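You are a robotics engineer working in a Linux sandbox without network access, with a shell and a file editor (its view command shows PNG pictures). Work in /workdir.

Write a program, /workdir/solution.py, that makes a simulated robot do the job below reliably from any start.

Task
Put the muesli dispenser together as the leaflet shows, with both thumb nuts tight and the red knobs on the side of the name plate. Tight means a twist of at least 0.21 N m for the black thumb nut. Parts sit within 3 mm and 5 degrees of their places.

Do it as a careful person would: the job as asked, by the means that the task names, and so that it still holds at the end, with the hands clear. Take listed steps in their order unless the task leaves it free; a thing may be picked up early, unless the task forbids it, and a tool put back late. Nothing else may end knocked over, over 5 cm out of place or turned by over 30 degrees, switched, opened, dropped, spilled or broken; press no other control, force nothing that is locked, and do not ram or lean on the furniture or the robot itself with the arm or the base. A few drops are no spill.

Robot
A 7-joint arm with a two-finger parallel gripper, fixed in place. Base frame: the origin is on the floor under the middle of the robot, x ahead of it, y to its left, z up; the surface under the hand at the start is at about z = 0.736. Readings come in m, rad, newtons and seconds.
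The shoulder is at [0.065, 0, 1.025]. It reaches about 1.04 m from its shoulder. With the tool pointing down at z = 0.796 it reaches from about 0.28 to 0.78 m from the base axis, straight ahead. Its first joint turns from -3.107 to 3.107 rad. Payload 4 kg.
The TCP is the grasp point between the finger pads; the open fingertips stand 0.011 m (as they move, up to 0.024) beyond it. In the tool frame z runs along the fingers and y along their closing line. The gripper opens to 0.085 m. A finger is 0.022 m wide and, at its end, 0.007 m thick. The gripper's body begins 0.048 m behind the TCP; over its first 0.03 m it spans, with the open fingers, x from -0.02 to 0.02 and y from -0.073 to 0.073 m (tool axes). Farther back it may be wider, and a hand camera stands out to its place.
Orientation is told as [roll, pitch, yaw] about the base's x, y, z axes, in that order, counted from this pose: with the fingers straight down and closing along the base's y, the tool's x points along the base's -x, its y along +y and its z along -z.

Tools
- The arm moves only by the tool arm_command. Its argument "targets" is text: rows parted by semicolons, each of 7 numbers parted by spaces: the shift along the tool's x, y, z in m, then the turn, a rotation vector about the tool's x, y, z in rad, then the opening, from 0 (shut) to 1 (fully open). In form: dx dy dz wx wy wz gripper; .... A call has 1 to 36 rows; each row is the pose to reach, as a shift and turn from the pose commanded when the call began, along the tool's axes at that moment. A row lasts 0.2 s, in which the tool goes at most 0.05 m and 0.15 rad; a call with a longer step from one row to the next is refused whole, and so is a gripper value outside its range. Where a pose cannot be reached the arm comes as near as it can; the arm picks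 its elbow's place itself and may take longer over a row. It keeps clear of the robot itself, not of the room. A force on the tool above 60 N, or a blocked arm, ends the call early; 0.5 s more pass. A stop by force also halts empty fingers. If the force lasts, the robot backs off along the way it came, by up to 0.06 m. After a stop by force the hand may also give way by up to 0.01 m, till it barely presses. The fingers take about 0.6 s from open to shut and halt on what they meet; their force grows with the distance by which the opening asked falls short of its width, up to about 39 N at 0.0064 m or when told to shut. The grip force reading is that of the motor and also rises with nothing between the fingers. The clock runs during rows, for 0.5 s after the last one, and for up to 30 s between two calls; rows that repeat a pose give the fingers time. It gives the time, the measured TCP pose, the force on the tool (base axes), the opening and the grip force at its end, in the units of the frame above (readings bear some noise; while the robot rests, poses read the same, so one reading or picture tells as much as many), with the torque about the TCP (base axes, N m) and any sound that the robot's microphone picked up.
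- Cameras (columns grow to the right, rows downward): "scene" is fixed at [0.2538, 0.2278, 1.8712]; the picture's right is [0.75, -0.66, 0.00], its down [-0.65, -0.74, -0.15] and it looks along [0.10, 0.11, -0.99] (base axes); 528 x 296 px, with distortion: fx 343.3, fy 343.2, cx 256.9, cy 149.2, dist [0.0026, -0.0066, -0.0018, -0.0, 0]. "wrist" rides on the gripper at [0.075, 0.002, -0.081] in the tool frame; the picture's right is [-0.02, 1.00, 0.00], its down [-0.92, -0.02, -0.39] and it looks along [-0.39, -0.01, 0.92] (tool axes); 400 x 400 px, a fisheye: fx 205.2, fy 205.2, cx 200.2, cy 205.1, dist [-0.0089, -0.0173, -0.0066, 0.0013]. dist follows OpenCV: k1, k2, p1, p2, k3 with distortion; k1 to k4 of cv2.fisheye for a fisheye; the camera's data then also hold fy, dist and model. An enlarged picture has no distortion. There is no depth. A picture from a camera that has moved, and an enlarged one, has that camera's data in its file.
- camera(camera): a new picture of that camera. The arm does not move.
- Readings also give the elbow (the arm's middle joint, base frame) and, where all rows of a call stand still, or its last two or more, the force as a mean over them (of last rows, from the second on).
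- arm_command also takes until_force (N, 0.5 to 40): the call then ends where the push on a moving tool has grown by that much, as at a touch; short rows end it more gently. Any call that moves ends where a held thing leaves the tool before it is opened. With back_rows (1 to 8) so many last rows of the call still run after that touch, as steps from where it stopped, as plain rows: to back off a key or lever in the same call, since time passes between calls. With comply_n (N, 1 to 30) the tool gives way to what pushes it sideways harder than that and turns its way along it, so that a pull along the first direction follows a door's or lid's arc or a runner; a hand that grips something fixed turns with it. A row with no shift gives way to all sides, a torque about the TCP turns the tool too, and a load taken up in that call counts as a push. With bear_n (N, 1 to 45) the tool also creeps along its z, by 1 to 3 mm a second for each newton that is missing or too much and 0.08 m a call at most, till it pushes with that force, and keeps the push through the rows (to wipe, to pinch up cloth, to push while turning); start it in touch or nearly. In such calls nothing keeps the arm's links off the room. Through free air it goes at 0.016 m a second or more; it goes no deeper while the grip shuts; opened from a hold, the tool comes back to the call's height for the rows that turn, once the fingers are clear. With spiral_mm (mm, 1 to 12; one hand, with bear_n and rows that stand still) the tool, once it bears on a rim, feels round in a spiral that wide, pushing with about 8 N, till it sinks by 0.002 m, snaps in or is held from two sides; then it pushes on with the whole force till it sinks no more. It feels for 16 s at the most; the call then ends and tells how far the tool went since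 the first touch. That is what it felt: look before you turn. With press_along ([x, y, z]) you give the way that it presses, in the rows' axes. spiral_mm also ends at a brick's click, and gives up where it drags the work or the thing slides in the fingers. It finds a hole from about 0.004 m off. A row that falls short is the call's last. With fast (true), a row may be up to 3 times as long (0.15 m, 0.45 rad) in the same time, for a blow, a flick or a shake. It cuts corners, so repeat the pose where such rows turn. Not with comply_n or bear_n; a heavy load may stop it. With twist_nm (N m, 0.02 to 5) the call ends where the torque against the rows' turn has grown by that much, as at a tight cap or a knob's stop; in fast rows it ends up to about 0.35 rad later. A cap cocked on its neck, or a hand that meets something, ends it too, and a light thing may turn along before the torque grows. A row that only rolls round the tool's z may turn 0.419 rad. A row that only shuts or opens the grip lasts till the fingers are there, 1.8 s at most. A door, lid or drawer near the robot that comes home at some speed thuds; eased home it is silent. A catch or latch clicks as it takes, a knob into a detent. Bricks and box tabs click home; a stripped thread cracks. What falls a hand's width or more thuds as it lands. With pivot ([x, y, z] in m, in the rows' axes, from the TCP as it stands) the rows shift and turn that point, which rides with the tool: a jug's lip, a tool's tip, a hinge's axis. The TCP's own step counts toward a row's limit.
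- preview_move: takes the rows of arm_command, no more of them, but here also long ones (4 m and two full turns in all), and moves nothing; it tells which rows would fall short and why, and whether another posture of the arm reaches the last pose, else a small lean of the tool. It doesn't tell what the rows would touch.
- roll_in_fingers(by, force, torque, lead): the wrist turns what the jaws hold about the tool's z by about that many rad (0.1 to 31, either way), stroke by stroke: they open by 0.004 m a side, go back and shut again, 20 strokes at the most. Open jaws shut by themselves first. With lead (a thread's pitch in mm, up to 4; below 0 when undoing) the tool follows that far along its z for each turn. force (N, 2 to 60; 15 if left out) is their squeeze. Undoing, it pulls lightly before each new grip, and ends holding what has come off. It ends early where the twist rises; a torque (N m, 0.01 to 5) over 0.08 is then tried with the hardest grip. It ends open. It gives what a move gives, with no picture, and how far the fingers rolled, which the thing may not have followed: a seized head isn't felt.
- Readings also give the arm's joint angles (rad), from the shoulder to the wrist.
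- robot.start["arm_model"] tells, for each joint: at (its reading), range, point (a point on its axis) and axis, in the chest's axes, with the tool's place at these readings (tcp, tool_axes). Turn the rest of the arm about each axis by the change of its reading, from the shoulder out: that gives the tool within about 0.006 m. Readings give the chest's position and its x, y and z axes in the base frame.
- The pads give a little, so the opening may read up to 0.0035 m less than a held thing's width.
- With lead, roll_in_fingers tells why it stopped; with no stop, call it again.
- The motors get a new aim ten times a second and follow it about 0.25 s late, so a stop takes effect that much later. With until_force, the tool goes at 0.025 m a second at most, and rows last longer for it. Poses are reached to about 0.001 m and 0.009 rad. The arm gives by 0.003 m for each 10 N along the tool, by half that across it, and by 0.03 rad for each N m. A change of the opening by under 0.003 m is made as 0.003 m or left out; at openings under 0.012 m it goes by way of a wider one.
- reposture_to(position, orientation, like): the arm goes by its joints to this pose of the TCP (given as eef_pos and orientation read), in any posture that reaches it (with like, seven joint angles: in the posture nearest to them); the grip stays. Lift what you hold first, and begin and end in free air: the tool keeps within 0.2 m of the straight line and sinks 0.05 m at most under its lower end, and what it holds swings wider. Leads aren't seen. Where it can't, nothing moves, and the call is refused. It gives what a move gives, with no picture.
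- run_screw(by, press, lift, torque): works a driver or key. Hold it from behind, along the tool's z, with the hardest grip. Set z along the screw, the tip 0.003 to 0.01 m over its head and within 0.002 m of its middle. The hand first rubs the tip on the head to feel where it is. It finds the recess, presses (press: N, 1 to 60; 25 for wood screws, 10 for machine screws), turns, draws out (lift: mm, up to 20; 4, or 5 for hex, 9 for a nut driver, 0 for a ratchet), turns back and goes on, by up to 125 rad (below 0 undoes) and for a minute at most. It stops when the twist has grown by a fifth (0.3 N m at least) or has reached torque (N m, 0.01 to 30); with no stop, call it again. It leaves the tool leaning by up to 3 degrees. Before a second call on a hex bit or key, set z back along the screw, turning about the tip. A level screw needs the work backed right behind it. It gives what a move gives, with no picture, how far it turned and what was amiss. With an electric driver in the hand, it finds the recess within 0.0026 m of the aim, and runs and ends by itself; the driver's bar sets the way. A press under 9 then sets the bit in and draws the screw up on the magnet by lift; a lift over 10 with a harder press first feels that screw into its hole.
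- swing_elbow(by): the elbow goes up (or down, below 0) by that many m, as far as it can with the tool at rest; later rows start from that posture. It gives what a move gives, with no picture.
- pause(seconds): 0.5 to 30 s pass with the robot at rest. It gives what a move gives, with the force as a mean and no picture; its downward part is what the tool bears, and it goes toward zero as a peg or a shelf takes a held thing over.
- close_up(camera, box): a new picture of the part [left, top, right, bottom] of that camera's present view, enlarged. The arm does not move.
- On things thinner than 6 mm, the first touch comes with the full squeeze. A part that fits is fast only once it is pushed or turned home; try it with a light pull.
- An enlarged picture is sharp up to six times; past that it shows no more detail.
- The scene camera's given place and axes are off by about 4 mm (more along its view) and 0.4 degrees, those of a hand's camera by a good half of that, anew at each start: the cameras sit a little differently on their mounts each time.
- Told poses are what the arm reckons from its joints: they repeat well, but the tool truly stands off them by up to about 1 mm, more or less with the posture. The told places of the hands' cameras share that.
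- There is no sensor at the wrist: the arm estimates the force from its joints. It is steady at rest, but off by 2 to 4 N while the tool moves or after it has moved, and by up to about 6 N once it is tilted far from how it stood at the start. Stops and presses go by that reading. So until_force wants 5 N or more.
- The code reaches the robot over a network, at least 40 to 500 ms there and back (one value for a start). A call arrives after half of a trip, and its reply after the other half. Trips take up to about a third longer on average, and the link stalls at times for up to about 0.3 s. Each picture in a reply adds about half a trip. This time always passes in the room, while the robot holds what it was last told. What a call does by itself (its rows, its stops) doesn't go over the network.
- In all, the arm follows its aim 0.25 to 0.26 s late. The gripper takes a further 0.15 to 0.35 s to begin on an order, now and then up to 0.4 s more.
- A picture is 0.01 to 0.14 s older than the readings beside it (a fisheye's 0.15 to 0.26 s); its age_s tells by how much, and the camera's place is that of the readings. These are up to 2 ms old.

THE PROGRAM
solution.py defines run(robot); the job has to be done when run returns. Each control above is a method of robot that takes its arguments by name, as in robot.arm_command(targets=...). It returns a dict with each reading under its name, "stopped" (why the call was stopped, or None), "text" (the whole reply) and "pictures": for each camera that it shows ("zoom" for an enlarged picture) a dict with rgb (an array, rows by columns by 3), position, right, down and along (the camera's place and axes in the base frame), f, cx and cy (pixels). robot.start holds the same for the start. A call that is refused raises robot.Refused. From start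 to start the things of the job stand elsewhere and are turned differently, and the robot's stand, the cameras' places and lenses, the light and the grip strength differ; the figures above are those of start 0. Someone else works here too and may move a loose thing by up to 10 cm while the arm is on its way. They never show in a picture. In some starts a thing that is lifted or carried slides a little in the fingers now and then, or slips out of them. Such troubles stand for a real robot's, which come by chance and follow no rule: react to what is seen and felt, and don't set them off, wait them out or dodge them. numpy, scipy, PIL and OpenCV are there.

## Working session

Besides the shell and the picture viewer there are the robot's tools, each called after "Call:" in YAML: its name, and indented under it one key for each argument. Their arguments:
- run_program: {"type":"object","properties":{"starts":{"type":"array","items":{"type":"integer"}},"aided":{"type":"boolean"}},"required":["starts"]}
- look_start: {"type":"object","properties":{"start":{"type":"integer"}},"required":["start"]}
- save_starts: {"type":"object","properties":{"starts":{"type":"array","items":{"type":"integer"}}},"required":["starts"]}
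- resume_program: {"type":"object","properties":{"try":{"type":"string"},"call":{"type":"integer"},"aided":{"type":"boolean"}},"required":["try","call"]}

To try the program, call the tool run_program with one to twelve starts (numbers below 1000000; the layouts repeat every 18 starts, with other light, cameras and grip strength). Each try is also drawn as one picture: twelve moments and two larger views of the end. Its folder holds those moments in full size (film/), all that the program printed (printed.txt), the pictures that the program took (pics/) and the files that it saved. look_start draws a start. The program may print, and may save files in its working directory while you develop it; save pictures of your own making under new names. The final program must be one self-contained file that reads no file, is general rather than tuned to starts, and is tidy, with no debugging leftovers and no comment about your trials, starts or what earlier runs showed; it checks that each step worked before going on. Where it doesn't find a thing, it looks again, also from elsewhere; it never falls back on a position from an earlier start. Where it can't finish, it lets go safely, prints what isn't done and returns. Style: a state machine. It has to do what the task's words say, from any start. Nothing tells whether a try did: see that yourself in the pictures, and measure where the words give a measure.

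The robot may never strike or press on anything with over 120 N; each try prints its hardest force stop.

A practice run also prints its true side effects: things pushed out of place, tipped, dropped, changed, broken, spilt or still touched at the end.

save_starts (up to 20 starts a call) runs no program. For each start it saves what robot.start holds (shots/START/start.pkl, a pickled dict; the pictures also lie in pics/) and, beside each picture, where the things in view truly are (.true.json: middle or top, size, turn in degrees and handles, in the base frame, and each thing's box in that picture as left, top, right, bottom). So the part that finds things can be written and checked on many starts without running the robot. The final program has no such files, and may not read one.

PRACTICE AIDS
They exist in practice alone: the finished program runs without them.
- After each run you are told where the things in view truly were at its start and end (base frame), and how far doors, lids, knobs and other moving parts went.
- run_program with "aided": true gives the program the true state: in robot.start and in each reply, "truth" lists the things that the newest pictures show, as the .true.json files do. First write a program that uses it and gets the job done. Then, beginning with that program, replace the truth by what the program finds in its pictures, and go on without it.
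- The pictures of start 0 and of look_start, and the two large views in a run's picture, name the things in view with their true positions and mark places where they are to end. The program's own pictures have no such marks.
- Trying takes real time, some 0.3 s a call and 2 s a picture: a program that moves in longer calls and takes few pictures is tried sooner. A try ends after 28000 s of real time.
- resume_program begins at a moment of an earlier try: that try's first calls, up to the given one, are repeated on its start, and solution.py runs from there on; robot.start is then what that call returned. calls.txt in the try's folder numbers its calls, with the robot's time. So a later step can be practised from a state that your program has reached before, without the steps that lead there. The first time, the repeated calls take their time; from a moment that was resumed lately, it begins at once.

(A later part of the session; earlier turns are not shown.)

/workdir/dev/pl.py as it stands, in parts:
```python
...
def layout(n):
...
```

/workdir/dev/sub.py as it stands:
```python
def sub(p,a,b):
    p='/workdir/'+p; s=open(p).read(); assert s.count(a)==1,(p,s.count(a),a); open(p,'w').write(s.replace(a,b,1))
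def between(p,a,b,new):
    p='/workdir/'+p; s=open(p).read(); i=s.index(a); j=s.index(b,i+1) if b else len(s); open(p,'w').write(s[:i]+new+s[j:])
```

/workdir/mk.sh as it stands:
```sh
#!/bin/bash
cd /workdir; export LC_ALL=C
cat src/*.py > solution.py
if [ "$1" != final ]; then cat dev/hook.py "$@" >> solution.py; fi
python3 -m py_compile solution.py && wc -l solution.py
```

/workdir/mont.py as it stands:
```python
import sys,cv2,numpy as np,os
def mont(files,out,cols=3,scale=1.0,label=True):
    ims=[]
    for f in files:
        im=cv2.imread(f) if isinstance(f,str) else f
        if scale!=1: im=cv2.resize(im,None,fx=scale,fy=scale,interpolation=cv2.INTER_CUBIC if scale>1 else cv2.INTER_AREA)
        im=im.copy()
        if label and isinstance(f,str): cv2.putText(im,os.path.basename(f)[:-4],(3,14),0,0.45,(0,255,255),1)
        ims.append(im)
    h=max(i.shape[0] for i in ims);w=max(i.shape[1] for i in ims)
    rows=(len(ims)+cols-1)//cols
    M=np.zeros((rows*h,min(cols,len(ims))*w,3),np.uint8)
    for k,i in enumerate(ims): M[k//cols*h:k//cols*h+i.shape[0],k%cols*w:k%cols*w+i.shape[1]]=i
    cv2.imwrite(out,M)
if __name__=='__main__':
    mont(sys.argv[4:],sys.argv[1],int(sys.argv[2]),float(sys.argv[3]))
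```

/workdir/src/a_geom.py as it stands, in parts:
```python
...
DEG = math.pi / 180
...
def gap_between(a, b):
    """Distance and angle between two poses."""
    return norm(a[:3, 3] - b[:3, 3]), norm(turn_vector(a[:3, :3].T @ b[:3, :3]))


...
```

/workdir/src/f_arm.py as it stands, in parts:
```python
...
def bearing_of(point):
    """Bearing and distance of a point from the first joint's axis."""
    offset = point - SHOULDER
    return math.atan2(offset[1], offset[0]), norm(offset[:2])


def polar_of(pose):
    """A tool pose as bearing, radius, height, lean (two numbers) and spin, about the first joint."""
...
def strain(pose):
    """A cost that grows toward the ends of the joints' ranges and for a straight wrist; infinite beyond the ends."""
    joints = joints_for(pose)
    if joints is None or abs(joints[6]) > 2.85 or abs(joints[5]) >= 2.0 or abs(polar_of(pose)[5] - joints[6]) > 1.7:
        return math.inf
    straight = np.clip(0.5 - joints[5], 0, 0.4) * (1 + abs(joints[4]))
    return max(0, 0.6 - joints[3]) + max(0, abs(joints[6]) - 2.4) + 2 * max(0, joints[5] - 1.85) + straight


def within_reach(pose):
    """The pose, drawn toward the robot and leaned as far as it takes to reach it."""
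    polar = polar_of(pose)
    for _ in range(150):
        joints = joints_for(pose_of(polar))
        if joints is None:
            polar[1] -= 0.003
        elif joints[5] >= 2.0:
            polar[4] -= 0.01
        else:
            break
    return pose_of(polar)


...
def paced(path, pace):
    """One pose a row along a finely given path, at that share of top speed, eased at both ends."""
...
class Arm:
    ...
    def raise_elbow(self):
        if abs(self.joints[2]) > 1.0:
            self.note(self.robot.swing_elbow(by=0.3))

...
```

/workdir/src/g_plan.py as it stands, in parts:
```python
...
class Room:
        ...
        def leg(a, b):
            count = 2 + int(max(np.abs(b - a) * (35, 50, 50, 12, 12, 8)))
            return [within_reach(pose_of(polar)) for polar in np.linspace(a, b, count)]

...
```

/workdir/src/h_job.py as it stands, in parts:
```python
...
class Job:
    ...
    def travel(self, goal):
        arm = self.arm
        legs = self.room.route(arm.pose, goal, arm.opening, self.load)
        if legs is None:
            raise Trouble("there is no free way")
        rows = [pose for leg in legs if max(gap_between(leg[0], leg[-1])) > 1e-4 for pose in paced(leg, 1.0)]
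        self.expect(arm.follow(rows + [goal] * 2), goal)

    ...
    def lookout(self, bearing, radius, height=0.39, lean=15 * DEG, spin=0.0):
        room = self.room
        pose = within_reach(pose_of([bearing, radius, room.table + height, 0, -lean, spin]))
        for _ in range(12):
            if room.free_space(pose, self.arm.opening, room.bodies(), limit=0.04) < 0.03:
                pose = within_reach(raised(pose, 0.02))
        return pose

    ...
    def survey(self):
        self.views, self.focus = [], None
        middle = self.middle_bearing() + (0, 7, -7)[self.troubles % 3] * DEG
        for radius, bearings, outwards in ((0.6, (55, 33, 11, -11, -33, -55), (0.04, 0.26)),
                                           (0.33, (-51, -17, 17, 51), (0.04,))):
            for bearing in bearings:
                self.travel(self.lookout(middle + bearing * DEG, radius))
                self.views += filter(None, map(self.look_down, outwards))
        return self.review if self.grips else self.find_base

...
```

```bash
cd /workdir/dev && cat > e1.py <<'EOF'
from sub import *
sub('src/f_arm.py','''        elif joints[5] >= 2.0:
            polar[4] -= 0.01
''','''        elif joints[5] >= 2.0:
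            polar[4] -= 0.01
        elif joints[1] < 0.05:
            polar[1] += 0.003
''')
sub('src/f_arm.py','''"""The pose, drawn toward the robot and leaned as far as it takes to reach it."""''','''"""The pose, drawn in or out and leaned as far as it takes to reach it with the upper arm ahead."""''')
sub('src/f_arm.py','''    if joints is None or abs(joints[6]) > 2.85 or abs(joints[5]) >= 2.0 or abs(polar_of(pose)[5] - joints[6]) > 1.7:
        return math.inf
''','''    if joints is None or joints[1] < 0.05 or abs(joints[5]) >= 2.0 or abs(joints[6]) > 2.85:
        return math.inf
    if abs(polar_of(pose)[5] - joints[6]) > 1.7:
        return math.inf
''')
sub('src/f_arm.py','if abs(self.joints[2]) > 1.0:','if abs(self.joints[2]) > 0.8:')
sub('src/h_job.py','''        for radius, bearings, outwards in ((0.6, (55, 33, 11, -11, -33, -55), (0.04, 0.26)),
                                           (0.33, (-51, -17, 17, 51), (0.04,))):
            for bearing in bearings:
                self.travel(self.lookout(middle + bearing * DEG, radius))
''','''        for radius, lean, bearings, outwards in ((0.6, 15, (55, 33, 11, -11, -33, -55), (0.04, 0.26)),
                                                 (0.35, 0, (-51, -17, 17, 51), (-0.02,))):
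            for bearing in bearings:
                self.travel(self.lookout(middle + bearing * DEG, radius, lean=lean * DEG))
''')
sub('src/h_job.py','''        rows = [pose for leg in legs if max(gap_between(leg[0], leg[-1])) > 1e-4 for pose in paced(leg, 1.0)]
''','''        pace = 0.7 if self.load else 1.0
        rows = [pose for leg in legs if max(gap_between(leg[0], leg[-1])) > 1e-4 for pose in paced(leg, pace)]
''')
EOF
python3 e1.py; cat > t4.py <<'EOF'
from pl import *
for n in range(18):
    room=layout(n); pb=np.array([bearing_of(b.centre) for b in room.loose]); b=bearing_of(room.stand.position)
    print(n,'parts bearing %.0f..%.0f r %.2f..%.2f'%(pb[:,0].min()/DEG,pb[:,0].max()/DEG,pb[:,1].min(),pb[:,1].max()),'base %.0f %.2f'%(b[0]/DEG,b[1]),'leaflet',room.leaflet and np.round(bearing_of(room.leaflet.position),2))
EOF
python3 t4.py; echo 'MOST_TROUBLES = 5' > /workdir/dev/few.py; cd ..; ./mk.sh dev/few.py
```

```text
0 parts bearing 5..90 r 0.39..0.82 base 48 0.56 leaflet [0.83 0.84]
1 parts bearing -6..89 r 0.40..0.83 base 30 0.63 leaflet [0.71 0.88]
2 parts bearing -43..39 r 0.36..0.77 base 4 0.51 leaflet [-0.05  0.83]
3 parts bearing -21..73 r 0.42..0.88 base 23 0.63 leaflet [0.46 0.86]
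4 parts bearing -70..32 r 0.31..0.82 base -31 0.47 leaflet None
5 parts bearing -49..57 r 0.30..0.75 base 3 0.45 leaflet [0.1  0.76]
6 parts bearing -14..78 r 0.32..0.81 base 30 0.49 leaflet None
7 parts bearing -65..26 r 0.30..0.81 base -29 0.48 leaflet [-0.37  0.78]
8 parts bearing -16..72 r 0.35..0.87 base 26 0.52 leaflet [0.56 0.82]
9 parts bearing -31..67 r 0.32..0.76 base 18 0.52 leaflet [0.25 0.81]
10 parts bearing -30..68 r 0.39..0.79 base 11 0.54 leaflet None
11 parts bearing -25..66 r 0.37..0.92 base 12 0.53 leaflet [0.31 0.84]
12 parts bearing -14..84 r 0.35..0.82 base 40 0.52 leaflet None
13 parts bearing -72..31 r 0.30..0.77 base -32 0.46 leaflet [-0.42  0.78]
14 parts bearing -1..80 r 0.36..0.82 base 39 0.55 leaflet None
15 parts bearing 4..104 r 0.35..0.81 base 53 0.54 leaflet [0.93 0.86]
16 parts bearing 4..102 r 0.35..0.81 base 51 0.50 leaflet [0.84 0.84]
17 parts bearing -41..64 r 0.30..0.70 base 8 0.44 leaflet [0.16 0.76]
1949 solution.py
```

Call:
run_program:
  starts: [108,109,110,111,112,113,114,115]
  aided: true

```text
start 108: the program ran to its end; ended at 851 s after 428 calls; force stops 0; side effects: none; picture: runs/015_start108/film.png
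truly, at the start (base frame, m): muesli dispenser base middle [0.434, 0.416, 0.81], turned -33.0 degrees; crumb pan middle [0.097, 0.465, 0.745], turned -49.0 degrees; wire grate middle [0.521, 0.097, 0.752], turned -58.0 degrees; dispenser deck middle [0.334, 0.282, 0.741], turned 160.0 degrees; portion chute middle [0.324, 0.624, 0.781], turned -127.0 degrees; paddle wheel middle [0.055, 0.697, 0.754], turned -166.0 degrees; muesli hopper middle [0.216, 0.683, 0.804], turned -48.0 degrees; muesli hopper lid middle [0.201, 0.55, 0.754], turned -2.0 degrees; portion chute middle [0.683, 0.058, 0.781], turned -175.0 degrees; paddle wheel middle [0.56, 0.211, 0.754], turned -144.0 degrees; muesli hopper middle [0.8, 0.355, 0.804], turned 71.0 degrees; muesli hopper lid middle [0.727, 0.189, 0.754], turned 24.0 degrees; black thumb nut middle [0.155, 0.764, 0.744], turned 10.0 degrees; black thumb nut middle [0.446, 0.047, 0.744], turned -69.0 degrees; muesli dispenser leaflet middle [0.627, 0.625, 0.871], turned -43.0 degrees
truly, at the end (base frame, m): muesli dispenser base middle [0.434, 0.416, 0.81], turned -33.0 degrees; crumb pan middle [0.434, 0.417, 0.759], turned 147.0 degrees; wire grate middle [0.434, 0.417, 0.77], turned -33.0 degrees; dispenser deck middle [0.434, 0.416, 0.87], turned 147.0 degrees; portion chute middle [0.324, 0.624, 0.781], turned -127.0 degrees; paddle wheel middle [0.055, 0.697, 0.754], turned -166.0 degrees; muesli hopper middle [0.216, 0.683, 0.804], turned -48.0 degrees; muesli hopper lid middle [0.201, 0.55, 0.754], turned -2.0 degrees; portion chute middle [0.683, 0.058, 0.781], turned -175.0 degrees; paddle wheel middle [0.56, 0.211, 0.754], turned -144.0 degrees; muesli hopper middle [0.8, 0.355, 0.804], turned 71.0 degrees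; muesli hopper lid middle [0.727, 0.189, 0.754], turned 24.0 degrees; black thumb nut middle [0.698, 0.385, 0.749], turned -138.0 degrees; black thumb nut middle [0.321, 0.49, 0.883], turned -163.0 degrees
start_thread: the part left the fingers
find_parts: not in sight: nut
choose: there is no way to take the right nut
grasp: the fingers missed
approach: the nut is not where it was
Not done: right nut, left chute, right chute, left wheel, right wheel, left hopper, right hopper, left lid, right lid

start 109: the program ran to its end; ended at 405 s after 234 calls; force stops 0; side effects: none; picture: runs/015_start109/film.png
truly, at the start (base frame, m): muesli dispenser base middle [0.602, 0.315, 0.819], turned 31.0 degrees; crumb pan middle [0.231, 0.412, 0.756], turned -56.0 degrees; wire grate middle [0.694, -0.062, 0.762], turned -51.0 degrees; dispenser deck middle [0.411, 0.195, 0.752], turned -49.0 degrees; portion chute middle [0.421, 0.425, 0.791], turned -147.0 degrees; paddle wheel middle [0.076, 0.602, 0.765], turned -68.0 degrees; muesli hopper middle [0.472, 0.543, 0.813], turned -89.0 degrees; muesli hopper lid middle [0.322, 0.548, 0.764], turned -147.0 degrees; portion chute middle [0.806, 0.276, 0.791], turned -70.0 degrees; paddle wheel middle [0.772, 0.078, 0.765], turned -52.0 degrees; muesli hopper middle [0.877, 0.143, 0.813], turned 96.0 degrees; muesli hopper lid middle [0.674, 0.177, 0.764], turned -36.0 degrees; black thumb nut middle [0.185, 0.645, 0.755], turned 96.0 degrees; black thumb nut middle [0.577, 0.061, 0.755], turned 110.0 degrees
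truly, at the end (base frame, m): muesli dispenser base middle [0.602, 0.315, 0.819], turned 31.0 degrees; crumb pan middle [0.601, 0.315, 0.769], turned -149.0 degrees; wire grate middle [0.694, -0.062, 0.762], turned -51.0 degrees; dispenser deck middle [0.411, 0.195, 0.752], turned -49.0 degrees; portion chute middle [0.421, 0.425, 0.791], turned -147.0 degrees; paddle wheel middle [0.076, 0.602, 0.765], turned -68.0 degrees; muesli hopper middle [0.472, 0.543, 0.813], turned -89.0 degrees; muesli hopper lid middle [0.322, 0.548, 0.764], turned -147.0 degrees; portion chute middle [0.806, 0.276, 0.791], turned -70.0 degrees; paddle wheel middle [0.772, 0.078, 0.765], turned -52.0 degrees; muesli hopper middle [0.877, 0.143, 0.813], turned 96.0 degrees; muesli hopper lid middle [0.674, 0.177, 0.764], turned -36.0 degrees; black thumb nut middle [0.185, 0.645, 0.755], turned 96.0 degrees; black thumb nut middle [0.577, 0.061, 0.755], turned 110.0 degrees
align: the part does not line up
check: the pan is not in its place
bring: there is no free way
bring: there is no free way
align: the part does not line up
Not done: pan, grate, deck, left nut, right nut, left chute, right chute, left wheel, right wheel, left hopper, right hopper, left lid, right lid

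start 110: the program ran to its end; ended at 843 s after 465 calls; force stops 0; side effects: none; picture: runs/015_start110/film.png
truly, at the start (base frame, m): muesli dispenser base middle [0.57, 0.038, 0.813], turned -103.0 degrees; crumb pan middle [0.45, 0.322, 0.751], turned -105.0 degrees; wire grate middle [0.371, -0.254, 0.758], turned -86.0 degrees; dispenser deck middle [0.418, 0.037, 0.747], turned -95.0 degrees; portion chute middle [0.716, 0.034, 0.785], turned 5.0 degrees; paddle wheel middle [0.573, 0.387, 0.76], turned 5.0 degrees; muesli hopper middle [0.716, 0.23, 0.808], turned 161.0 degrees; muesli hopper lid middle [0.589, 0.253, 0.76], turned -108.0 degrees; portion chute middle [0.709, -0.136, 0.785], turned -140.0 degrees; paddle wheel middle [0.598, -0.507, 0.76], turned 113.0 degrees; muesli hopper middle [0.641, -0.251, 0.808], turned -115.0 degrees; muesli hopper lid middle [0.484, -0.258, 0.76], turned 11.0 degrees; black thumb nut middle [0.713, 0.399, 0.75], turned 121.0 degrees; black thumb nut middle [0.529, -0.376, 0.75], turned 56.0 degrees
truly, at the end (base frame, m): muesli dispenser base middle [0.569, 0.039, 0.813], turned -103.0 degrees; crumb pan middle [0.569, 0.04, 0.764], turned -103.0 degrees; wire grate middle [0.569, 0.041, 0.775], turned 79.0 degrees; dispenser deck middle [0.569, 0.04, 0.872], turned -103.0 degrees; portion chute middle [0.716, 0.034, 0.785], turned 5.0 degrees; paddle wheel middle [0.573, 0.387, 0.76], turned 5.0 degrees; muesli hopper middle [0.716, 0.23, 0.808], turned 161.0 degrees; muesli hopper lid middle [0.589, 0.253, 0.76], turned -108.0 degrees; portion chute middle [0.709, -0.136, 0.785], turned -140.0 degrees; paddle wheel middle [0.598, -0.507, 0.76], turned 113.0 degrees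; muesli hopper middle [0.641, -0.251, 0.808], turned -115.0 degrees; muesli hopper lid middle [0.484, -0.258, 0.76], turned 11.0 degrees; black thumb nut middle [0.541, -0.088, 0.891], turned -140.0 degrees; black thumb nut middle [0.597, 0.166, 0.884], turned 53.0 degrees
check: the pan is not in its place
approach: the grate is not where it was
tighten: the arm fell short
choose: there is no way to take the right nut
choose: there is no way to take the right nut
Not done: right nut, left chute, right chute, left wheel, right wheel, left hopper, right hopper, left lid, right lid

start 111: the program ran to its end; ended at 331 s after 207 calls; force stops 0; side effects: none; picture: runs/015_start111/film.png
truly, at the start (base frame, m): muesli dispenser base middle [0.636, 0.243, 0.819], turned -86.0 degrees; crumb pan middle [0.286, 0.353, 0.757], turned -66.0 degrees; wire grate middle [0.568, -0.138, 0.764], turned -57.0 degrees; dispenser deck middle [0.465, 0.116, 0.754], turned -77.0 degrees; portion chute middle [0.248, 0.616, 0.791], turned -79.0 degrees; paddle wheel middle [0.527, 0.494, 0.766], turned 39.0 degrees; muesli hopper middle [0.434, 0.697, 0.813], turned 120.0 degrees; muesli hopper lid middle [0.425, 0.428, 0.766], turned -61.0 degrees; portion chute middle [0.688, -0.244, 0.791], turned 43.0 degrees; paddle wheel middle [0.731, -0.144, 0.766], turned -33.0 degrees; muesli hopper middle [0.815, 0.105, 0.813], turned -50.0 degrees; muesli hopper lid middle [0.919, -0.18, 0.766], turned 179.0 degrees; black thumb nut middle [0.443, 0.569, 0.756], turned 117.0 degrees; black thumb nut middle [0.669, 0.011, 0.756], turned 69.0 degrees
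truly, at the end (base frame, m): muesli dispenser base middle [0.636, 0.243, 0.819], turned -86.0 degrees; crumb pan middle [0.637, 0.243, 0.771], turned -85.0 degrees; wire grate middle [0.568, -0.138, 0.764], turned -57.0 degrees; dispenser deck middle [0.465, 0.116, 0.754], turned -77.0 degrees; portion chute middle [0.248, 0.616, 0.791], turned -79.0 degrees; paddle wheel middle [0.527, 0.494, 0.766], turned 39.0 degrees; muesli hopper middle [0.434, 0.697, 0.813], turned 120.0 degrees; muesli hopper lid middle [0.425, 0.428, 0.766], turned -61.0 degrees; portion chute middle [0.688, -0.244, 0.791], turned 43.0 degrees; paddle wheel middle [0.731, -0.144, 0.766], turned -33.0 degrees; muesli hopper middle [0.815, 0.105, 0.813], turned -50.0 degrees; muesli hopper lid middle [0.919, -0.18, 0.766], turned 179.0 degrees; black thumb nut middle [0.443, 0.569, 0.756], turned 117.0 degrees; black thumb nut middle [0.669, 0.011, 0.756], turned 69.0 degrees
align: stopped in row 6: the held thing left the tool; the commanded pose is now the measured one
approach: the pan is not where it was
choose: there is no way to take the pan
approach: the pan is not where it was
approach: the pan is not where it was
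Not done: pan, grate, deck, left nut, right nut, left chute, right chute, left wheel, right wheel, left hopper, right hopper, left lid, right lid

start 112: the program ran to its end; ended at 574 s after 361 calls; force stops 0; side effects: md nut0 was turned back after it was tightened; picture: runs/015_start112/film.png
truly, at the start (base frame, m): muesli dispenser base middle [0.46, -0.241, 0.816], turned -97.0 degrees; crumb pan middle [0.354, 0.087, 0.754], turned -109.0 degrees; wire grate middle [0.261, -0.562, 0.761], turned -99.0 degrees; dispenser deck middle [0.307, -0.195, 0.751], turned 78.0 degrees; portion chute middle [0.607, -0.19, 0.788], turned -176.0 degrees; paddle wheel middle [0.509, 0.279, 0.763], turned -169.0 degrees; muesli hopper middle [0.667, 0.062, 0.81], turned -14.0 degrees; muesli hopper lid middle [0.498, 0.029, 0.763], turned 71.0 degrees; portion chute middle [0.595, -0.347, 0.788], turned 138.0 degrees; paddle wheel middle [0.397, -0.606, 0.763], turned -97.0 degrees; muesli hopper middle [0.456, -0.722, 0.81], turned 61.0 degrees; muesli hopper lid middle [0.425, -0.472, 0.763], turned -105.0 degrees; black thumb nut middle [0.613, -0.064, 0.753], turned -6.0 degrees; black thumb nut middle [0.554, -0.518, 0.753], turned -136.0 degrees; muesli dispenser leaflet middle [0.784, -0.299, 0.889], turned -98.0 degrees
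truly, at the end (base frame, m): muesli dispenser base middle [0.46, -0.241, 0.816], turned -97.0 degrees; crumb pan middle [0.461, -0.242, 0.768], turned 83.0 degrees; wire grate middle [0.461, -0.242, 0.778], turned -97.0 degrees; dispenser deck middle [0.461, -0.241, 0.874], turned 83.0 degrees; portion chute middle [0.607, -0.19, 0.788], turned -176.0 degrees; paddle wheel middle [0.509, 0.279, 0.763], turned -169.0 degrees; muesli hopper middle [0.667, 0.062, 0.81], turned -14.0 degrees; muesli hopper lid middle [0.498, 0.029, 0.763], turned 71.0 degrees; portion chute middle [0.595, -0.347, 0.788], turned 138.0 degrees; paddle wheel middle [0.397, -0.606, 0.763], turned -97.0 degrees; muesli hopper middle [0.456, -0.722, 0.81], turned 61.0 degrees; muesli hopper lid middle [0.425, -0.472, 0.763], turned -105.0 degrees; black thumb nut middle [0.475, -0.114, 0.892], turned 120.0 degrees; black thumb nut middle [0.475, -0.114, 0.908], turned -102.0 degrees
release: the arm fell short
tighten: the arm fell short
align: the arm fell short
align: the arm fell short
align: the arm fell short
Not done: left nut, right nut, left chute, right chute, left wheel, right wheel, left hopper, right hopper, left lid, right lid

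start 113: the program ran to its end; ended at 572 s after 336 calls; force stops 0; side effects: none; picture: runs/015_start113/film.png
truly, at the start (base frame, m): muesli dispenser base middle [0.512, 0.026, 0.809], turned -86.0 degrees; crumb pan middle [0.276, 0.331, 0.747], turned 105.0 degrees; wire grate middle [0.412, -0.406, 0.754], turned 95.0 degrees; dispenser deck middle [0.359, -0.002, 0.743], turned -79.0 degrees; portion chute middle [0.544, 0.361, 0.781], turned 154.0 degrees; paddle wheel middle [0.4, 0.402, 0.756], turned 168.0 degrees; muesli hopper middle [0.678, 0.42, 0.803], turned -132.0 degrees; muesli hopper lid middle [0.43, 0.265, 0.756], turned -78.0 degrees; portion chute middle [0.658, -0.053, 0.781], turned -176.0 degrees; paddle wheel middle [0.518, -0.382, 0.756], turned 0.0 degrees; muesli hopper middle [0.655, -0.364, 0.803], turned 16.0 degrees; muesli hopper lid middle [0.586, -0.227, 0.756], turned -71.0 degrees; black thumb nut middle [0.6, 0.182, 0.746], turned 9.0 degrees; black thumb nut middle [0.723, -0.223, 0.746], turned -176.0 degrees; muesli dispenser leaflet middle [0.814, 0.078, 0.882], turned -79.0 degrees
truly, at the end (base frame, m): muesli dispenser base middle [0.512, 0.028, 0.809], turned -86.0 degrees; crumb pan middle [0.513, 0.027, 0.76], turned -86.0 degrees; wire grate middle [0.512, 0.028, 0.771], turned 95.0 degrees; dispenser deck middle [0.512, 0.029, 0.867], turned -86.0 degrees; portion chute middle [0.544, 0.361, 0.781], turned 154.0 degrees; paddle wheel middle [0.4, 0.402, 0.756], turned 168.0 degrees; muesli hopper middle [0.678, 0.42, 0.803], turned -132.0 degrees; muesli hopper lid middle [0.43, 0.265, 0.756], turned -78.0 degrees; portion chute middle [0.658, -0.053, 0.781], turned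 -176.0 degrees; paddle wheel middle [0.518, -0.382, 0.756], turned 0.0 degrees; muesli hopper middle [0.655, -0.364, 0.803], turned 16.0 degrees; muesli hopper lid middle [0.586, -0.227, 0.756], turned -71.0 degrees; black thumb nut middle [0.503, 0.156, 0.884], turned 94.0 degrees; black thumb nut middle [0.504, 0.157, 0.899], turned -145.0 degrees
find_parts: not in sight: pan
find_parts: not in sight: pan
tighten: the arm fell short
align: the arm fell short
align: the arm fell short
Not done: left nut, right nut, left chute, right chute, left wheel, right wheel, left hopper, right hopper, left lid, right lid

start 114: the program ran to its end; ended at 558 s after 354 calls; force stops 0; side effects: none; picture: runs/015_start114/film.png
truly, at the start (base frame, m): muesli dispenser base middle [0.487, 0.25, 0.819], turned -62.0 degrees; crumb pan middle [0.144, 0.415, 0.757], turned -56.0 degrees; wire grate middle [0.634, -0.143, 0.763], turned -45.0 degrees; dispenser deck middle [0.358, 0.12, 0.753], turned -45.0 degrees; portion chute middle [0.585, 0.377, 0.791], turned 67.0 degrees; paddle wheel middle [0.544, 0.457, 0.766], turned 122.0 degrees; muesli hopper middle [0.393, 0.573, 0.813], turned -56.0 degrees; muesli hopper lid middle [0.316, 0.457, 0.765], turned -50.0 degrees; portion chute middle [0.824, -0.172, 0.791], turned -125.0 degrees; paddle wheel middle [0.728, 0.22, 0.766], turned -107.0 degrees; muesli hopper middle [0.873, -0.012, 0.813], turned -122.0 degrees; muesli hopper lid middle [0.601, 0.044, 0.765], turned -44.0 degrees; black thumb nut middle [0.184, 0.526, 0.756], turned 148.0 degrees; black thumb nut middle [0.505, -0.064, 0.756], turned 170.0 degrees
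truly, at the end (base frame, m): muesli dispenser base middle [0.487, 0.25, 0.819], turned -62.0 degrees; crumb pan middle [0.487, 0.251, 0.77], turned -62.0 degrees; wire grate middle [0.486, 0.251, 0.781], turned -62.0 degrees; dispenser deck middle [0.487, 0.251, 0.876], turned -62.0 degrees; portion chute middle [0.585, 0.377, 0.791], turned 67.0 degrees; paddle wheel middle [0.544, 0.457, 0.766], turned 122.0 degrees; muesli hopper middle [0.393, 0.573, 0.813], turned -56.0 degrees; muesli hopper lid middle [0.316, 0.457, 0.765], turned -50.0 degrees; portion chute middle [0.824, -0.172, 0.791], turned -125.0 degrees; paddle wheel middle [0.728, 0.22, 0.766], turned -107.0 degrees; muesli hopper middle [0.873, -0.012, 0.813], turned -122.0 degrees; muesli hopper lid middle [0.601, 0.044, 0.765], turned -44.0 degrees; black thumb nut middle [0.425, 0.364, 0.909], turned 117.0 degrees; black thumb nut middle [0.426, 0.363, 0.894], turned 156.0 degrees
tighten: the arm fell short
find_parts: not in sight: nut
grasp: the fingers missed
align: the arm fell short
align: the arm fell short
Not done: left nut, right nut, left chute, right chute, left wheel, right wheel, left hopper, right hopper, left lid, right lid

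start 115: the program ran to its end; ended at 468 s after 346 calls; force stops 0; side effects: none; picture: runs/015_start115/film.png
truly, at the start (base frame, m): muesli dispenser base middle [0.475, -0.234, 0.801], turned 80.0 degrees; crumb pan middle [0.347, 0.096, 0.741], turned -100.0 degrees; wire grate middle [0.275, -0.458, 0.748], turned -89.0 degrees; dispenser deck middle [0.321, -0.196, 0.738], turned -100.0 degrees; portion chute middle [0.67, -0.033, 0.775], turned -22.0 degrees; paddle wheel middle [0.477, 0.206, 0.75], turned 75.0 degrees; muesli hopper middle [0.743, 0.065, 0.796], turned 45.0 degrees; muesli hopper lid middle [0.554, 0.06, 0.75], turned -102.0 degrees; portion chute middle [0.578, -0.471, 0.775], turned 179.0 degrees; paddle wheel middle [0.359, -0.649, 0.75], turned 3.0 degrees; muesli hopper middle [0.539, -0.636, 0.796], turned 131.0 degrees; muesli hopper lid middle [0.422, -0.482, 0.75], turned -102.0 degrees; black thumb nut middle [0.716, 0.177, 0.74], turned 178.0 degrees; black thumb nut middle [0.68, -0.527, 0.74], turned 173.0 degrees; muesli dispenser leaflet middle [0.783, -0.281, 0.875], turned -99.0 degrees
truly, at the end (base frame, m): muesli dispenser base middle [0.475, -0.234, 0.801], turned 80.0 degrees; crumb pan middle [0.476, -0.235, 0.754], turned 80.0 degrees; wire grate middle [0.471, -0.237, 0.767], turned 80.0 degrees; dispenser deck middle [0.321, -0.196, 0.738], turned -100.0 degrees; portion chute middle [0.67, -0.033, 0.775], turned -22.0 degrees; paddle wheel middle [0.477, 0.206, 0.75], turned 75.0 degrees; muesli hopper middle [0.743, 0.065, 0.796], turned 45.0 degrees; muesli hopper lid middle [0.554, 0.06, 0.75], turned -102.0 degrees; portion chute middle [0.578, -0.471, 0.775],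 turned 179.0 degrees; paddle wheel middle [0.359, -0.649, 0.75], turned 3.0 degrees; muesli hopper middle [0.539, -0.636, 0.796], turned 131.0 degrees; muesli hopper lid middle [0.422, -0.482, 0.75], turned -102.0 degrees; black thumb nut middle [0.716, 0.177, 0.74], turned 178.0 degrees; black thumb nut middle [0.68, -0.527, 0.74], turned 173.0 degrees
align: the part does not line up
set_down: stopped in row 12: the held thing left the tool; the commanded pose is now the measured one
align: the part does not line up
align: the part does not line up
retry: the arm fell short
Not done: grate, deck, left nut, right nut, left chute, right chute, left wheel, right wheel, left hopper, right hopper, left lid, right lid
```

```bash
cd /workdir; cat > lg.sh <<'EOF'
#!/bin/bash
# usage: lg.sh run nth before after : the nth TROUBLE
f=/workdir/runs/$1/log.txt; n=$(grep -n TROUBLE $f | sed -n ${2}p | cut -d: -f1)
sed -n $((n-${3:-12})),$((n+${4:-0}))p $f | sed -e 's/  */ /g' -e 's/\[ /[/g' -e 's/ \]/]/g' -e 's/out of reach, approached as far as the arm can/OOR/' | cut -c1-230
EOF
chmod +x lg.sh; grep -h 'END' runs/015_*/log.txt | tr '\n' ' '; ./lg.sh 015_start113 3 14 3; echo; ./lg.sh 015_start114 1 6; echo; ./lg.sh 015_start112 1 10
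```

```text
END real 796 END real 424 END real 836 END real 290 END real 573 END real 544 END real 543 END real 524  c244 t378 arm_ [500. 154.3 906.4] F [2. -0. 1.] Tz 0.19 w38.1 g0 q3567 [0.4 -0.2 1. -1.4] 
 c245 t383 arm_ [504.4 155.5 907.9] F [2. -1. 0.] Tz 0.03 w38.1 g0 q3567 [-0.4 0.2 1. 1.3] 
 c246 t385 arm_ [499.8 154.1 907.9] F [-7. -4. 3.] Tz -0.01 w25.5 g36 q3567 [-0.4 0.2 1. 1.3] 
 c247 t391 arm_ [502.1 156.7 906.7] F [-6. 0. 5.] Tz -0.08 w24.4 g36 q3567 [0.4 -0.2 1. -1.4] 
 c248 t393 arm_ [502. 156.7 906.7] F [2. -0. -0.] Tz -0.09 w37.6 g0 q3567 [0.4 -0.2 1. -1.4] 
 c249 t399 arm_ [505.9 154.9 905.2] F [2. -0. -0.] Tz 0.05 w37.6 g0 q3567 [-0.4 0.2 1. 1.3] 
 c250 t401 arm_ [502.5 154.3 905.7] F [-6. -2. 2.] Tz 0.04 w24.9 g36 q3567 [-0.4 0.2 1. 1.3] 
 c251 t407 arm_ [502.5 157.3 904.8] F [-3. 3. 0.] Tz -0.01 w24.4 g35 q3567 [0.4 -0.2 1. -1.4] 
 c252 t409 arm_ [502.4 157.3 904.8] F [2. -1. 0.] Tz -0.02 w37.6 g0 q3567 [0.4 -0.2 1. -1.4] 
 c253 t415 arm_ [504.9 153.3 905.9] F [2. 0. 0.] Tz 0.01 w37.6 g0 q3567 [-0.4 0.2 1. 1.3] 
 c254 t416 arm_ [503.5 153.1 906.1] F [-1. -2. 1.] Tz 0.08 w24.9 g36 q3567 [-0.4 0.2 1. 1.3] 
 c255 t422 arm_ [502. 158.6 905.1] F [-2. 5. 0.] Tz 0.14 w24.9 g36 q3567 [0.4 -0.2 1. -1.4] 
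 c256 t424 arm_ [502. 158.7 905.1] F [1. -1. -0.] Tz 0.11 w37.6 g0 q3567 [0.4 -0.2 1. -1.4] 
 c257 t430 arm_ [503.4 151.3 905.] F [1. -0. 1.] Tz 0.03 w37.6 g0 q3567 [-0.4 0.2 1. 1.3] 
!! TROUBLE tighten left nut the arm fell short
== recover [left nut] call 257 cpu 56
## NEWPLACE nut [503. 156. 884.] yaw 94.0 tilt 0 call 258
 c258 t434 arm_ 15 [502.9 151.7 964.8] F [1. 0. -1.] Tz -0.37 w37.6 g0 q3567 [-0.4 0.2 1.1 1.3] 

 c196 t302 arm_ [430. 360.4 915.7] F [2. 1. -2.] Tz -0.18 w26.0 g30 q3567 [0. -0. 1.1 1.6] 
 c197 t308 arm_ [424.2 366.3 914.8] F [-2. 2. -1.] Tz -0.18 w26.0 g30 q3567 [0.8 -0.5 1.2 -1.1] 
 c198 t310 arm_ [424.2 366.4 914.8] F [1. -3. -3.] Tz -0.18 w38.0 g0 q3567 [0.8 -0.5 1.2 -1.1] 
 c199 t315 arm_ [430.5 360. 912.3] F [-0. -1. -2.] Tz -0.05 w38.0 g0 q3567 [-0. -0. 1.1 1.6] 
 c200 t317 arm_ [430.5 360.3 912.2] F [0. -1. -3.] Tz -0.04 w25.6 g29 q3567 [-0. -0. 1.1 1.6] 
 c201 t323 arm_ [423.5 366.7 911.5] F [-1. 4. -1.] Tz -0.13 w25.6 g29 q3567 [0.8 -0.5 1.2 -1.1] 
!! TROUBLE tighten left nut the arm fell short

 c91 t150 arm_ 8 [410.5 -237.6 803.6] F [-1. 6. -0.] Tz -0.09 w2.7 g28 q3567 [0.1 -0.1 0.7 -1.] 
 c92 t153 arm_ 8 [410.1 -236.1 794.5] F [-2. 10. 2.] Tz 0.03 w2.7 g28 q3567 [0.1 -0.1 0.6 -1.] 
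 c93 t154 arm_ 8 [410.1 -236.4 792.5] F [-1. 14. 5.] Tz 0.11 w2.7 g28 q3567 [0.1 -0.1 0.6 -1.] 
 fit24 pan 0.66/123 moved [-0.5 0.5 1.] [-0.1 0.3 -0.1] true [-0.2 -0.6 0.1] tilt 0/0.1 yaw 0.2 
 fit25 pan 0.52/164 moved [-0.4 0.5 1.1] [0.2 0.5 -0.3] true [-0.1 -0.5 0.3] tilt 0/0.5 yaw 0.1 slid
 fit26 base 0.57/250 moved [-0.2 0.4 -0.5] [-0. 0. -0.1] true [-0.3 -0.4 -1.2] tilt 0/0.0 yaw 0.1 
 OFF [0.8 -0. 2.6] [0.1 -0. 0.1] 
== release [pan] call 96 cpu 35
 c97 t158 arm_ [410.1 -236.4 792.4] F [-0. 2. 1.] Tz 0.12 w20.1 g0 q3567 [0.1 -0.1 0.6 -1.] 
 c98 t160 arm_ [410.1 -243.4 841.9] F [-1. 0. 0.] Tz -0.11 w20.1 g0 q3567 [0.1 -0.1 0.7 -1.] 
!! TROUBLE release pan the arm fell short
```

```bash
cd /workdir && grep -n -i 'cmd\|command' dev/x*.py | head -12; for r in 010_start5 013_start5; do grep -n -i 'commanded\|self.aim =\|self.cmd' runs/$r/solution.py | head -5; done; n=$(grep -n '== start_thread' runs/015_start113/log.txt | head -1 | cut -d: -f1); sed -n $((n-5)),$((n+22))p runs/015_start113/log.txt | sed -e 's/  */ /g' | cut -c1-150; sed -n 244,247p runs/015_start113/calls.txt | cut -c1-200
```

```text
dev/x0.py:18:        r=s.r.arm_command(targets='; '.join(rows),**kw)
dev/x1.py:34:            r=s.r.arm_command(targets='; '.join(rows),**kw); s.last=r; s.T=rpose(r)
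 OFF [ 0.4 0.3 36.1] [0.2 0.1 0. ] 
 c236 t364 arm_ [503. 155. 912.1] F [1. 0. 1.] Tz 0.02 w26.0 g36 q3567 [ 0. -0. 1. -0.1] 
 fit65 nut 1.00/138 moved [ 0.3 1. -0.8] [ 1. -0.1 -0. ] true [-2.2 0.2 -0.9] tilt 1/0.4 yaw 0.6 
 fit66 base 0.73/552 moved [ 0.2 -0.2 -0.2] [ 0. -0. 0.] true [-0.1 1.4 -0. ] tilt 0/0.0 yaw 0.6 
 OFF [ 0.3 -0.1 11.9] [ 0.1 -0.4 -0.1] 
== start_thread [left nut] call 238 cpu 56
 c239 t367 arm_ 6 [503.1 154.5 907. ] F [ 1. -0. 1.] Tz 0.07 w26.0 g36 q3567 [ 0. -0. 0.9 -0.1] STOP in row 6: the force on the tool changed by as muc
 c240 t371 arm_ [503. 154.1 906.6] F [ 4. -2. -0.] Tz 0.16 w26.0 g36 q3567 [ 0.4 -0.2 1. -1.4] 
 c241 t372 arm_ [502.9 154.1 906.6] F [ 7. -1. -3.] Tz 0.12 w26.0 g36 q3567 [ 0.4 -0.2 1. -1.4] 
 c242 t374 arm_ 6 [499.9 154.4 906.4] F [ 0. -1. -0.] Tz 0.12 w26.0 g36 q3567 [ 0.4 -0.2 1. -1.4] STOP in row 6: the force on the tool changed by as m
 c243 t375 arm_ [500. 154.4 906.4] F [-3. 0. 1.] Tz 0.16 w26.0 g35 q3567 [ 0.4 -0.2 1. -1.4] 
== tighten [left nut] call 243 cpu 56
 c244 t378 arm_ [500. 154.3 906.4] F [ 2. -0. 1.] Tz 0.19 w38.1 g0 q3567 [ 0.4 -0.2 1. -1.4] 
 c245 t383 arm_ [504.4 155.5 907.9] F [ 2. -1. 0.] Tz 0.03 w38.1 g0 q3567 [-0.4 0.2 1. 1.3] 
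 c246 t385 arm_ [499.8 154.1 907.9] F [-7. -4. 3.] Tz -0.01 w25.5 g36 q3567 [-0.4 0.2 1. 1.3] 
 c247 t391 arm_ [502.1 156.7 906.7] F [-6. 0. 5.] Tz -0.08 w24.4 g36 q3567 [ 0.4 -0.2 1. -1.4] 
 c248 t393 arm_ [502. 156.7 906.7] F [ 2. -0. -0.] Tz -0.09 w37.6 g0 q3567 [ 0.4 -0.2 1. -1.4] 
 c249 t399 arm_ [505.9 154.9 905.2] F [ 2. -0. -0.] Tz 0.05 w37.6 g0 q3567 [-0.4 0.2 1. 1.3] 
 c250 t401 arm_ [502.5 154.3 905.7] F [-6. -2. 2.] Tz 0.04 w24.9 g36 q3567 [-0.4 0.2 1. 1.3] 
 c251 t407 arm_ [502.5 157.3 904.8] F [-3. 3. 0.] Tz -0.01 w24.4 g35 q3567 [ 0.4 -0.2 1. -1.4] 
 c252 t409 arm_ [502.4 157.3 904.8] F [ 2. -1. 0.] Tz -0.02 w37.6 g0 q3567 [ 0.4 -0.2 1. -1.4] 
 c253 t415 arm_ [504.9 153.3 905.9] F [2. 0. 0.] Tz 0.01 w37.6 g0 q3567 [-0.4 0.2 1. 1.3] 
 c254 t416 arm_ [503.5 153.1 906.1] F [-1. -2. 1.] Tz 0.08 w24.9 g36 q3567 [-0.4 0.2 1. 1.3] 
 c255 t422 arm_ [502. 158.6 905.1] F [-2. 5. 0.] Tz 0.14 w24.9 g36 q3567 [ 0.4 -0.2 1. -1.4] 
 c256 t424 arm_ [502. 158.7 905.1] F [ 1. -1. -0.] Tz 0.11 w37.6 g0 q3567 [ 0.4 -0.2 1. -1.4] 
 c257 t430 arm_ [503.4 151.3 905. ] F [ 1. -0. 1.] Tz 0.03 w37.6 g0 q3567 [-0.4 0.2 1. 1.3] 
!! TROUBLE tighten left nut the arm fell short
== recover [left nut] call 257 cpu 56
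244 377.5 s arm_command
245 383.3 s arm_command
246 385.2 s arm_command
247 391.0 s arm_command
```

```bash
cd /workdir && ./lg.sh 015_start109 1 34 | grep -v ' c[0-9]' ; echo; ./lg.sh 015_start109 2 12; echo; ./lg.sh 015_start110 1 14; echo;  ./lg.sh 015_start110 2 7
```

```text
 fit4 pan 0.82/192 moved [0.4 1.5 -0.5] [0.8 -0.6 0.2] true [-0.3 -1. 1.5] tilt 1/1.4 yaw 0.3 
== bring [pan] call 57 cpu 23
## NEWPLACE pan [602. 315. 810.] yaw -149.0 tilt 1 call 58
== align [pan] call 58 cpu 23
 fit5 pan 0.77/169 moved [1.1 0.1 -1.6] [1.2 0.6 -0.1] true [1.9 -0.6 0.9] tilt 1/1.0 yaw -0.4 
 fit6 base 1.00/230 moved [0.6 0.3 -0.1] [-0. 0. -0.] true [0.5 -0.2 0.8] tilt 0/0.0 yaw -0.4 
 OFF [0.9 -1.2 42.1] [0.6 0.9 -0.1] 
 fit7 pan 0.65/174 moved [0.4 -0. -2.1] [1.3 0.6 -0.2] true [0.7 -0.2 1.3] tilt 1/0.2 yaw -0.5 
 fit8 pan 0.67/227 moved [1.3 -0.3 -3.7] [-0.6 0.6 -0.1] true [1.5 0.2 -0.2] tilt 1/1.9 yaw -0.4 slid
 fit9 base 0.89/183 moved [-0.4 -0.2 0.1] [-0. 0. 0.] true [0.3 -0.6 1.] tilt 0/0.0 yaw -0.3 
 OFF [-0.8 -0.5 17.4] [0. 0.2 -0.1] 
 fit10 pan 0.47/209 moved [-2.3 0.1 -0.7] [0.1 -1.8 -0.1] true [-2.1 -2.4 7.1] tilt 3/2.6 yaw -0.4 
 fit11 pan 0.53/206 moved [-4.2 0.1 2.4] [-0.5 -3.9 -0.1] true [-4.1 -3.4 10.1] tilt 3/4.7 yaw -0.4 slid
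 fit12 base 0.97/191 moved [0. 0.2 0.2] [-0. -0. -0.1] true [0.2 -0.4 1.1] tilt 0/0.0 yaw -0.4 
 OFF [-3. 0.5 19.] [-1.1 -2.3 0.] 
 fit13 pan 0.49/208 moved [-0.8 0. 0.1] [-0.1 1.5 -0.1] true [0.3 -1.3 6.5] tilt 3/3.0 yaw -0.4 
 fit14 pan 0.73/214 moved [2.3 0. -9.8] [-0.3 0.4 -0.3] true [2.6 0.1 -3.5] tilt 3/1.9 yaw -0.5 slid
 fit15 base 0.99/178 moved [-0.1 -0.3 0.3] [-0. 0. 0.1] true [0.3 -0.7 1.2] tilt 0/0.0 yaw -0.4 
 OFF [2. -0.1 18.3] [-0.2 3. -0.] 
 fit16 pan 0.47/210 moved [-1.8 0.1 -0.5] [0. -1.8 -0.1] true [-1.5 -2. 5.6] tilt 4/3.1 yaw -0.4 
 fit17 pan 0.71/130 moved [0.6 1.3 -6.] [3.7 0.3 0.1] true [0.6 -0. 0.1] tilt 4/3.8 yaw -0.2 slid
 fit18 base 0.98/182 moved [0.2 0.3 0.3] [-0. -0. -0.] true [0.3 -0.3 1.2] tilt 0/0.0 yaw -0.4 
 OFF [-1.4 0. 17.4] [0. -3.1 0.] 
 fit19 pan 0.44/178 moved [0.9 -0.1 -1.4] [0.7 3.7 -0.] true [1.3 0.2 4.6] tilt 4/5.3 yaw -0.3 
 fit20 pan 0.71/214 moved [2.3 -0.1 -9.7] [-0.4 0.3 -0.3] true [1.7 0.7 -3.7] tilt 4/1.8 yaw -0.5 slid
 fit21 base 1.00/167 moved [-0.3 -0.2 0.1] [-0. 0. 0.1] true [0.1 -0.7 1.] tilt 0/0.0 yaw -0.4 
 OFF [2.8 -0.1 16.7] [0.7 5.3 0.] 
!! TROUBLE align pan the part does not line up

 c124 t223 arm_ 8 [574.1 360.2 794.8] F [0. -0. 2.] Tz 0.01 w2.9 g21 q3567 [0.4 -0.3 1.1 0.1] 
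 fit38 pan 0.52/176 moved [2.1 0.2 -2.4] [1.6 0.8 -0.] true [1.9 0.3 0.5] tilt 0/0.3 yaw -0.3 
 fit39 pan 0.76/225 moved [2.7 -0.3 -3.7] [0.5 1. -0.2] true [2.6 0.3 -0.8] tilt 0/1.0 yaw -0.5 slid
 fit40 base 0.76/236 moved [-0.2 -0.6 0.4] [0. 0. -0.] true [0.4 -1. 1.3] tilt 0/0.0 yaw -0.4 
 OFF [1.1 0.6 0.2] [0.2 0.2 0.1] 
== release [pan] call 127 cpu 42
 c128 t228 arm_ [573.9 360.2 793.9] F [0. -1. -0.] Tz -0.06 w20.2 g0 q3567 [0.4 -0.3 1.1 0.1] 
 c129 t230 arm_ [574. 361.4 843.3] F [1. -1. -1.] Tz -0.13 w20.2 g0 q3567 [0.4 -0.3 1.2 0.1] 
== check [pan] call 129 cpu 42
 fit41 base 1.00/402 moved [0.1 0.3 0.4] [0. 0. 0.1] true [0.4 -0.6 1.3] tilt 0/0.0 yaw -0.3 
 fit42 pan 0.83/149 moved [-0.4 1.9 1.] [-0.7 0.2 -0.1] true [0.6 1.9 1.5] tilt 0/0.7 yaw -0.4 
 fit43 pan 0.48/248 moved [0.5 0.9 -0.1] [0. -0.1 0.5] true [1.2 0.6 0.2] tilt 0/0.1 yaw 0.3 
!! TROUBLE check pan the pan is not in its place

 c69 t135 arm_ 8 [522. 47.4 801.7] F [1. 4. 1.] Tz 0.29 w2.8 g34 q3567 [-0.6 0.6 0.8 0.8] 
 c70 t137 arm_ 8 [519.6 48.1 791.6] F [1. 2. 1.] Tz 0.25 w2.8 g34 q3567 [-0.6 0.6 0.8 0.7] 
 c71 t139 arm_ 8 [519. 49.6 789.1] F [2. 1. 4.] Tz 0.21 w2.8 g34 q3567 [-0.6 0.6 0.7 0.7] 
 fit12 pan 0.52/151 moved [1.1 0.3 -1.1] [0.9 -0. 0.4] true [-0.8 1.3 -1.] tilt 0/0.4 yaw 0.6 
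 fit13 pan 0.56/156 moved [1.2 0.7 -1.7] [1.7 -1.8 0.5] true [-1.1 1.1 -1.6] tilt 0/2.4 yaw 0.6 slid
 fit14 base 0.71/264 moved [-0.1 -0.2 -0.3] [-0. 0. 0.] true [-0.8 0.3 -0.4] tilt 0/0.0 yaw 0.2 
 OFF [1. 0.5 0.2] [0.1 -0.4 0.4] 
== release [pan] call 74 cpu 29
 c75 t144 arm_ [519.2 49.6 788.2] F [1. 2. 0.] Tz 0.25 w20.0 g0 q3567 [-0.6 0.6 0.8 0.7] 
 c76 t146 arm_ [518.7 49.8 837.8] F [0. 2. -1.] Tz 0.12 w20.0 g0 q3567 [-0.7 0.5 0.9 0.8] 
== check [pan] call 76 cpu 29
 fit15 base 0.64/457 moved [0.1 0.1 -0.2] [0. 0. -0.] true [-0.7 0.2 -0.3] tilt 0/0.0 yaw 0.1 
 fit16 pan 0.63/209 moved [-0.8 -0.5 1.2] [3.1 -1.6 1.2] true [0.9 0.1 0.2] tilt 0/3.8 yaw 1.8 
 fit17 pan 0.32/274 moved [-0.5 0.4 0.] [0. 0. 0.2] true [0. -0.2 -1.] tilt 0/0.0 yaw 0.3 
!! TROUBLE check pan the pan is not in its place

 c140 t245 arm_ [393. -335. 929.6] F [1. 2. 1.] Tz -0.03 w14.7 g0 q3567 [0. 0.4 1.8 -2.5] 
 fit45 grate 0.69/760 moved [1.3 -0.5 0.1] [-0. 0. -0.2] true [-0.5 0.7 -0.9] tilt 0/0.0 yaw -0.4 
 fit46 grate 0.83/760 moved [0.1 0. 0.1] [-0. 0. 0.] true [-0.5 0.6 -0.8] tilt 0/0.0 yaw -0.4 
## NEWPLACE grate [363. -305. 758.] yaw -86.0 tilt 0 call 144
 c144 t249 arm_ [390.7 -336.5 839.5] F [1. 2. 2.] Tz 0.25 w14.7 g0 q3567 [0. 0.4 1.7 -2.6] 
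 fit47 grate 0.47/1518 moved [1.3 -0. -0.1] [-0. -0. 0.] true [7.5 50.4 -1.] tilt 0/0.0 yaw -0.4 
 fit48 grate 0.32/785 moved [-0.7 0. 0.] [0. -0. 0.6] true [7.5 51. -0.9] tilt 0/0.0 yaw 0.2 
!! TROUBLE approach grate the grate is not where it was
```

```bash
cd /workdir && python3 mont.py tmp/a.png 1 1.0 runs/015_start109/f016.jpg runs/015_start109/f043.jpg runs/015_start110/f017.jpg; python3 -c "
import cv2; print(cv2.imread('/workdir/tmp/a.png').shape)"
```

```text
(1200, 1200, 3)
```

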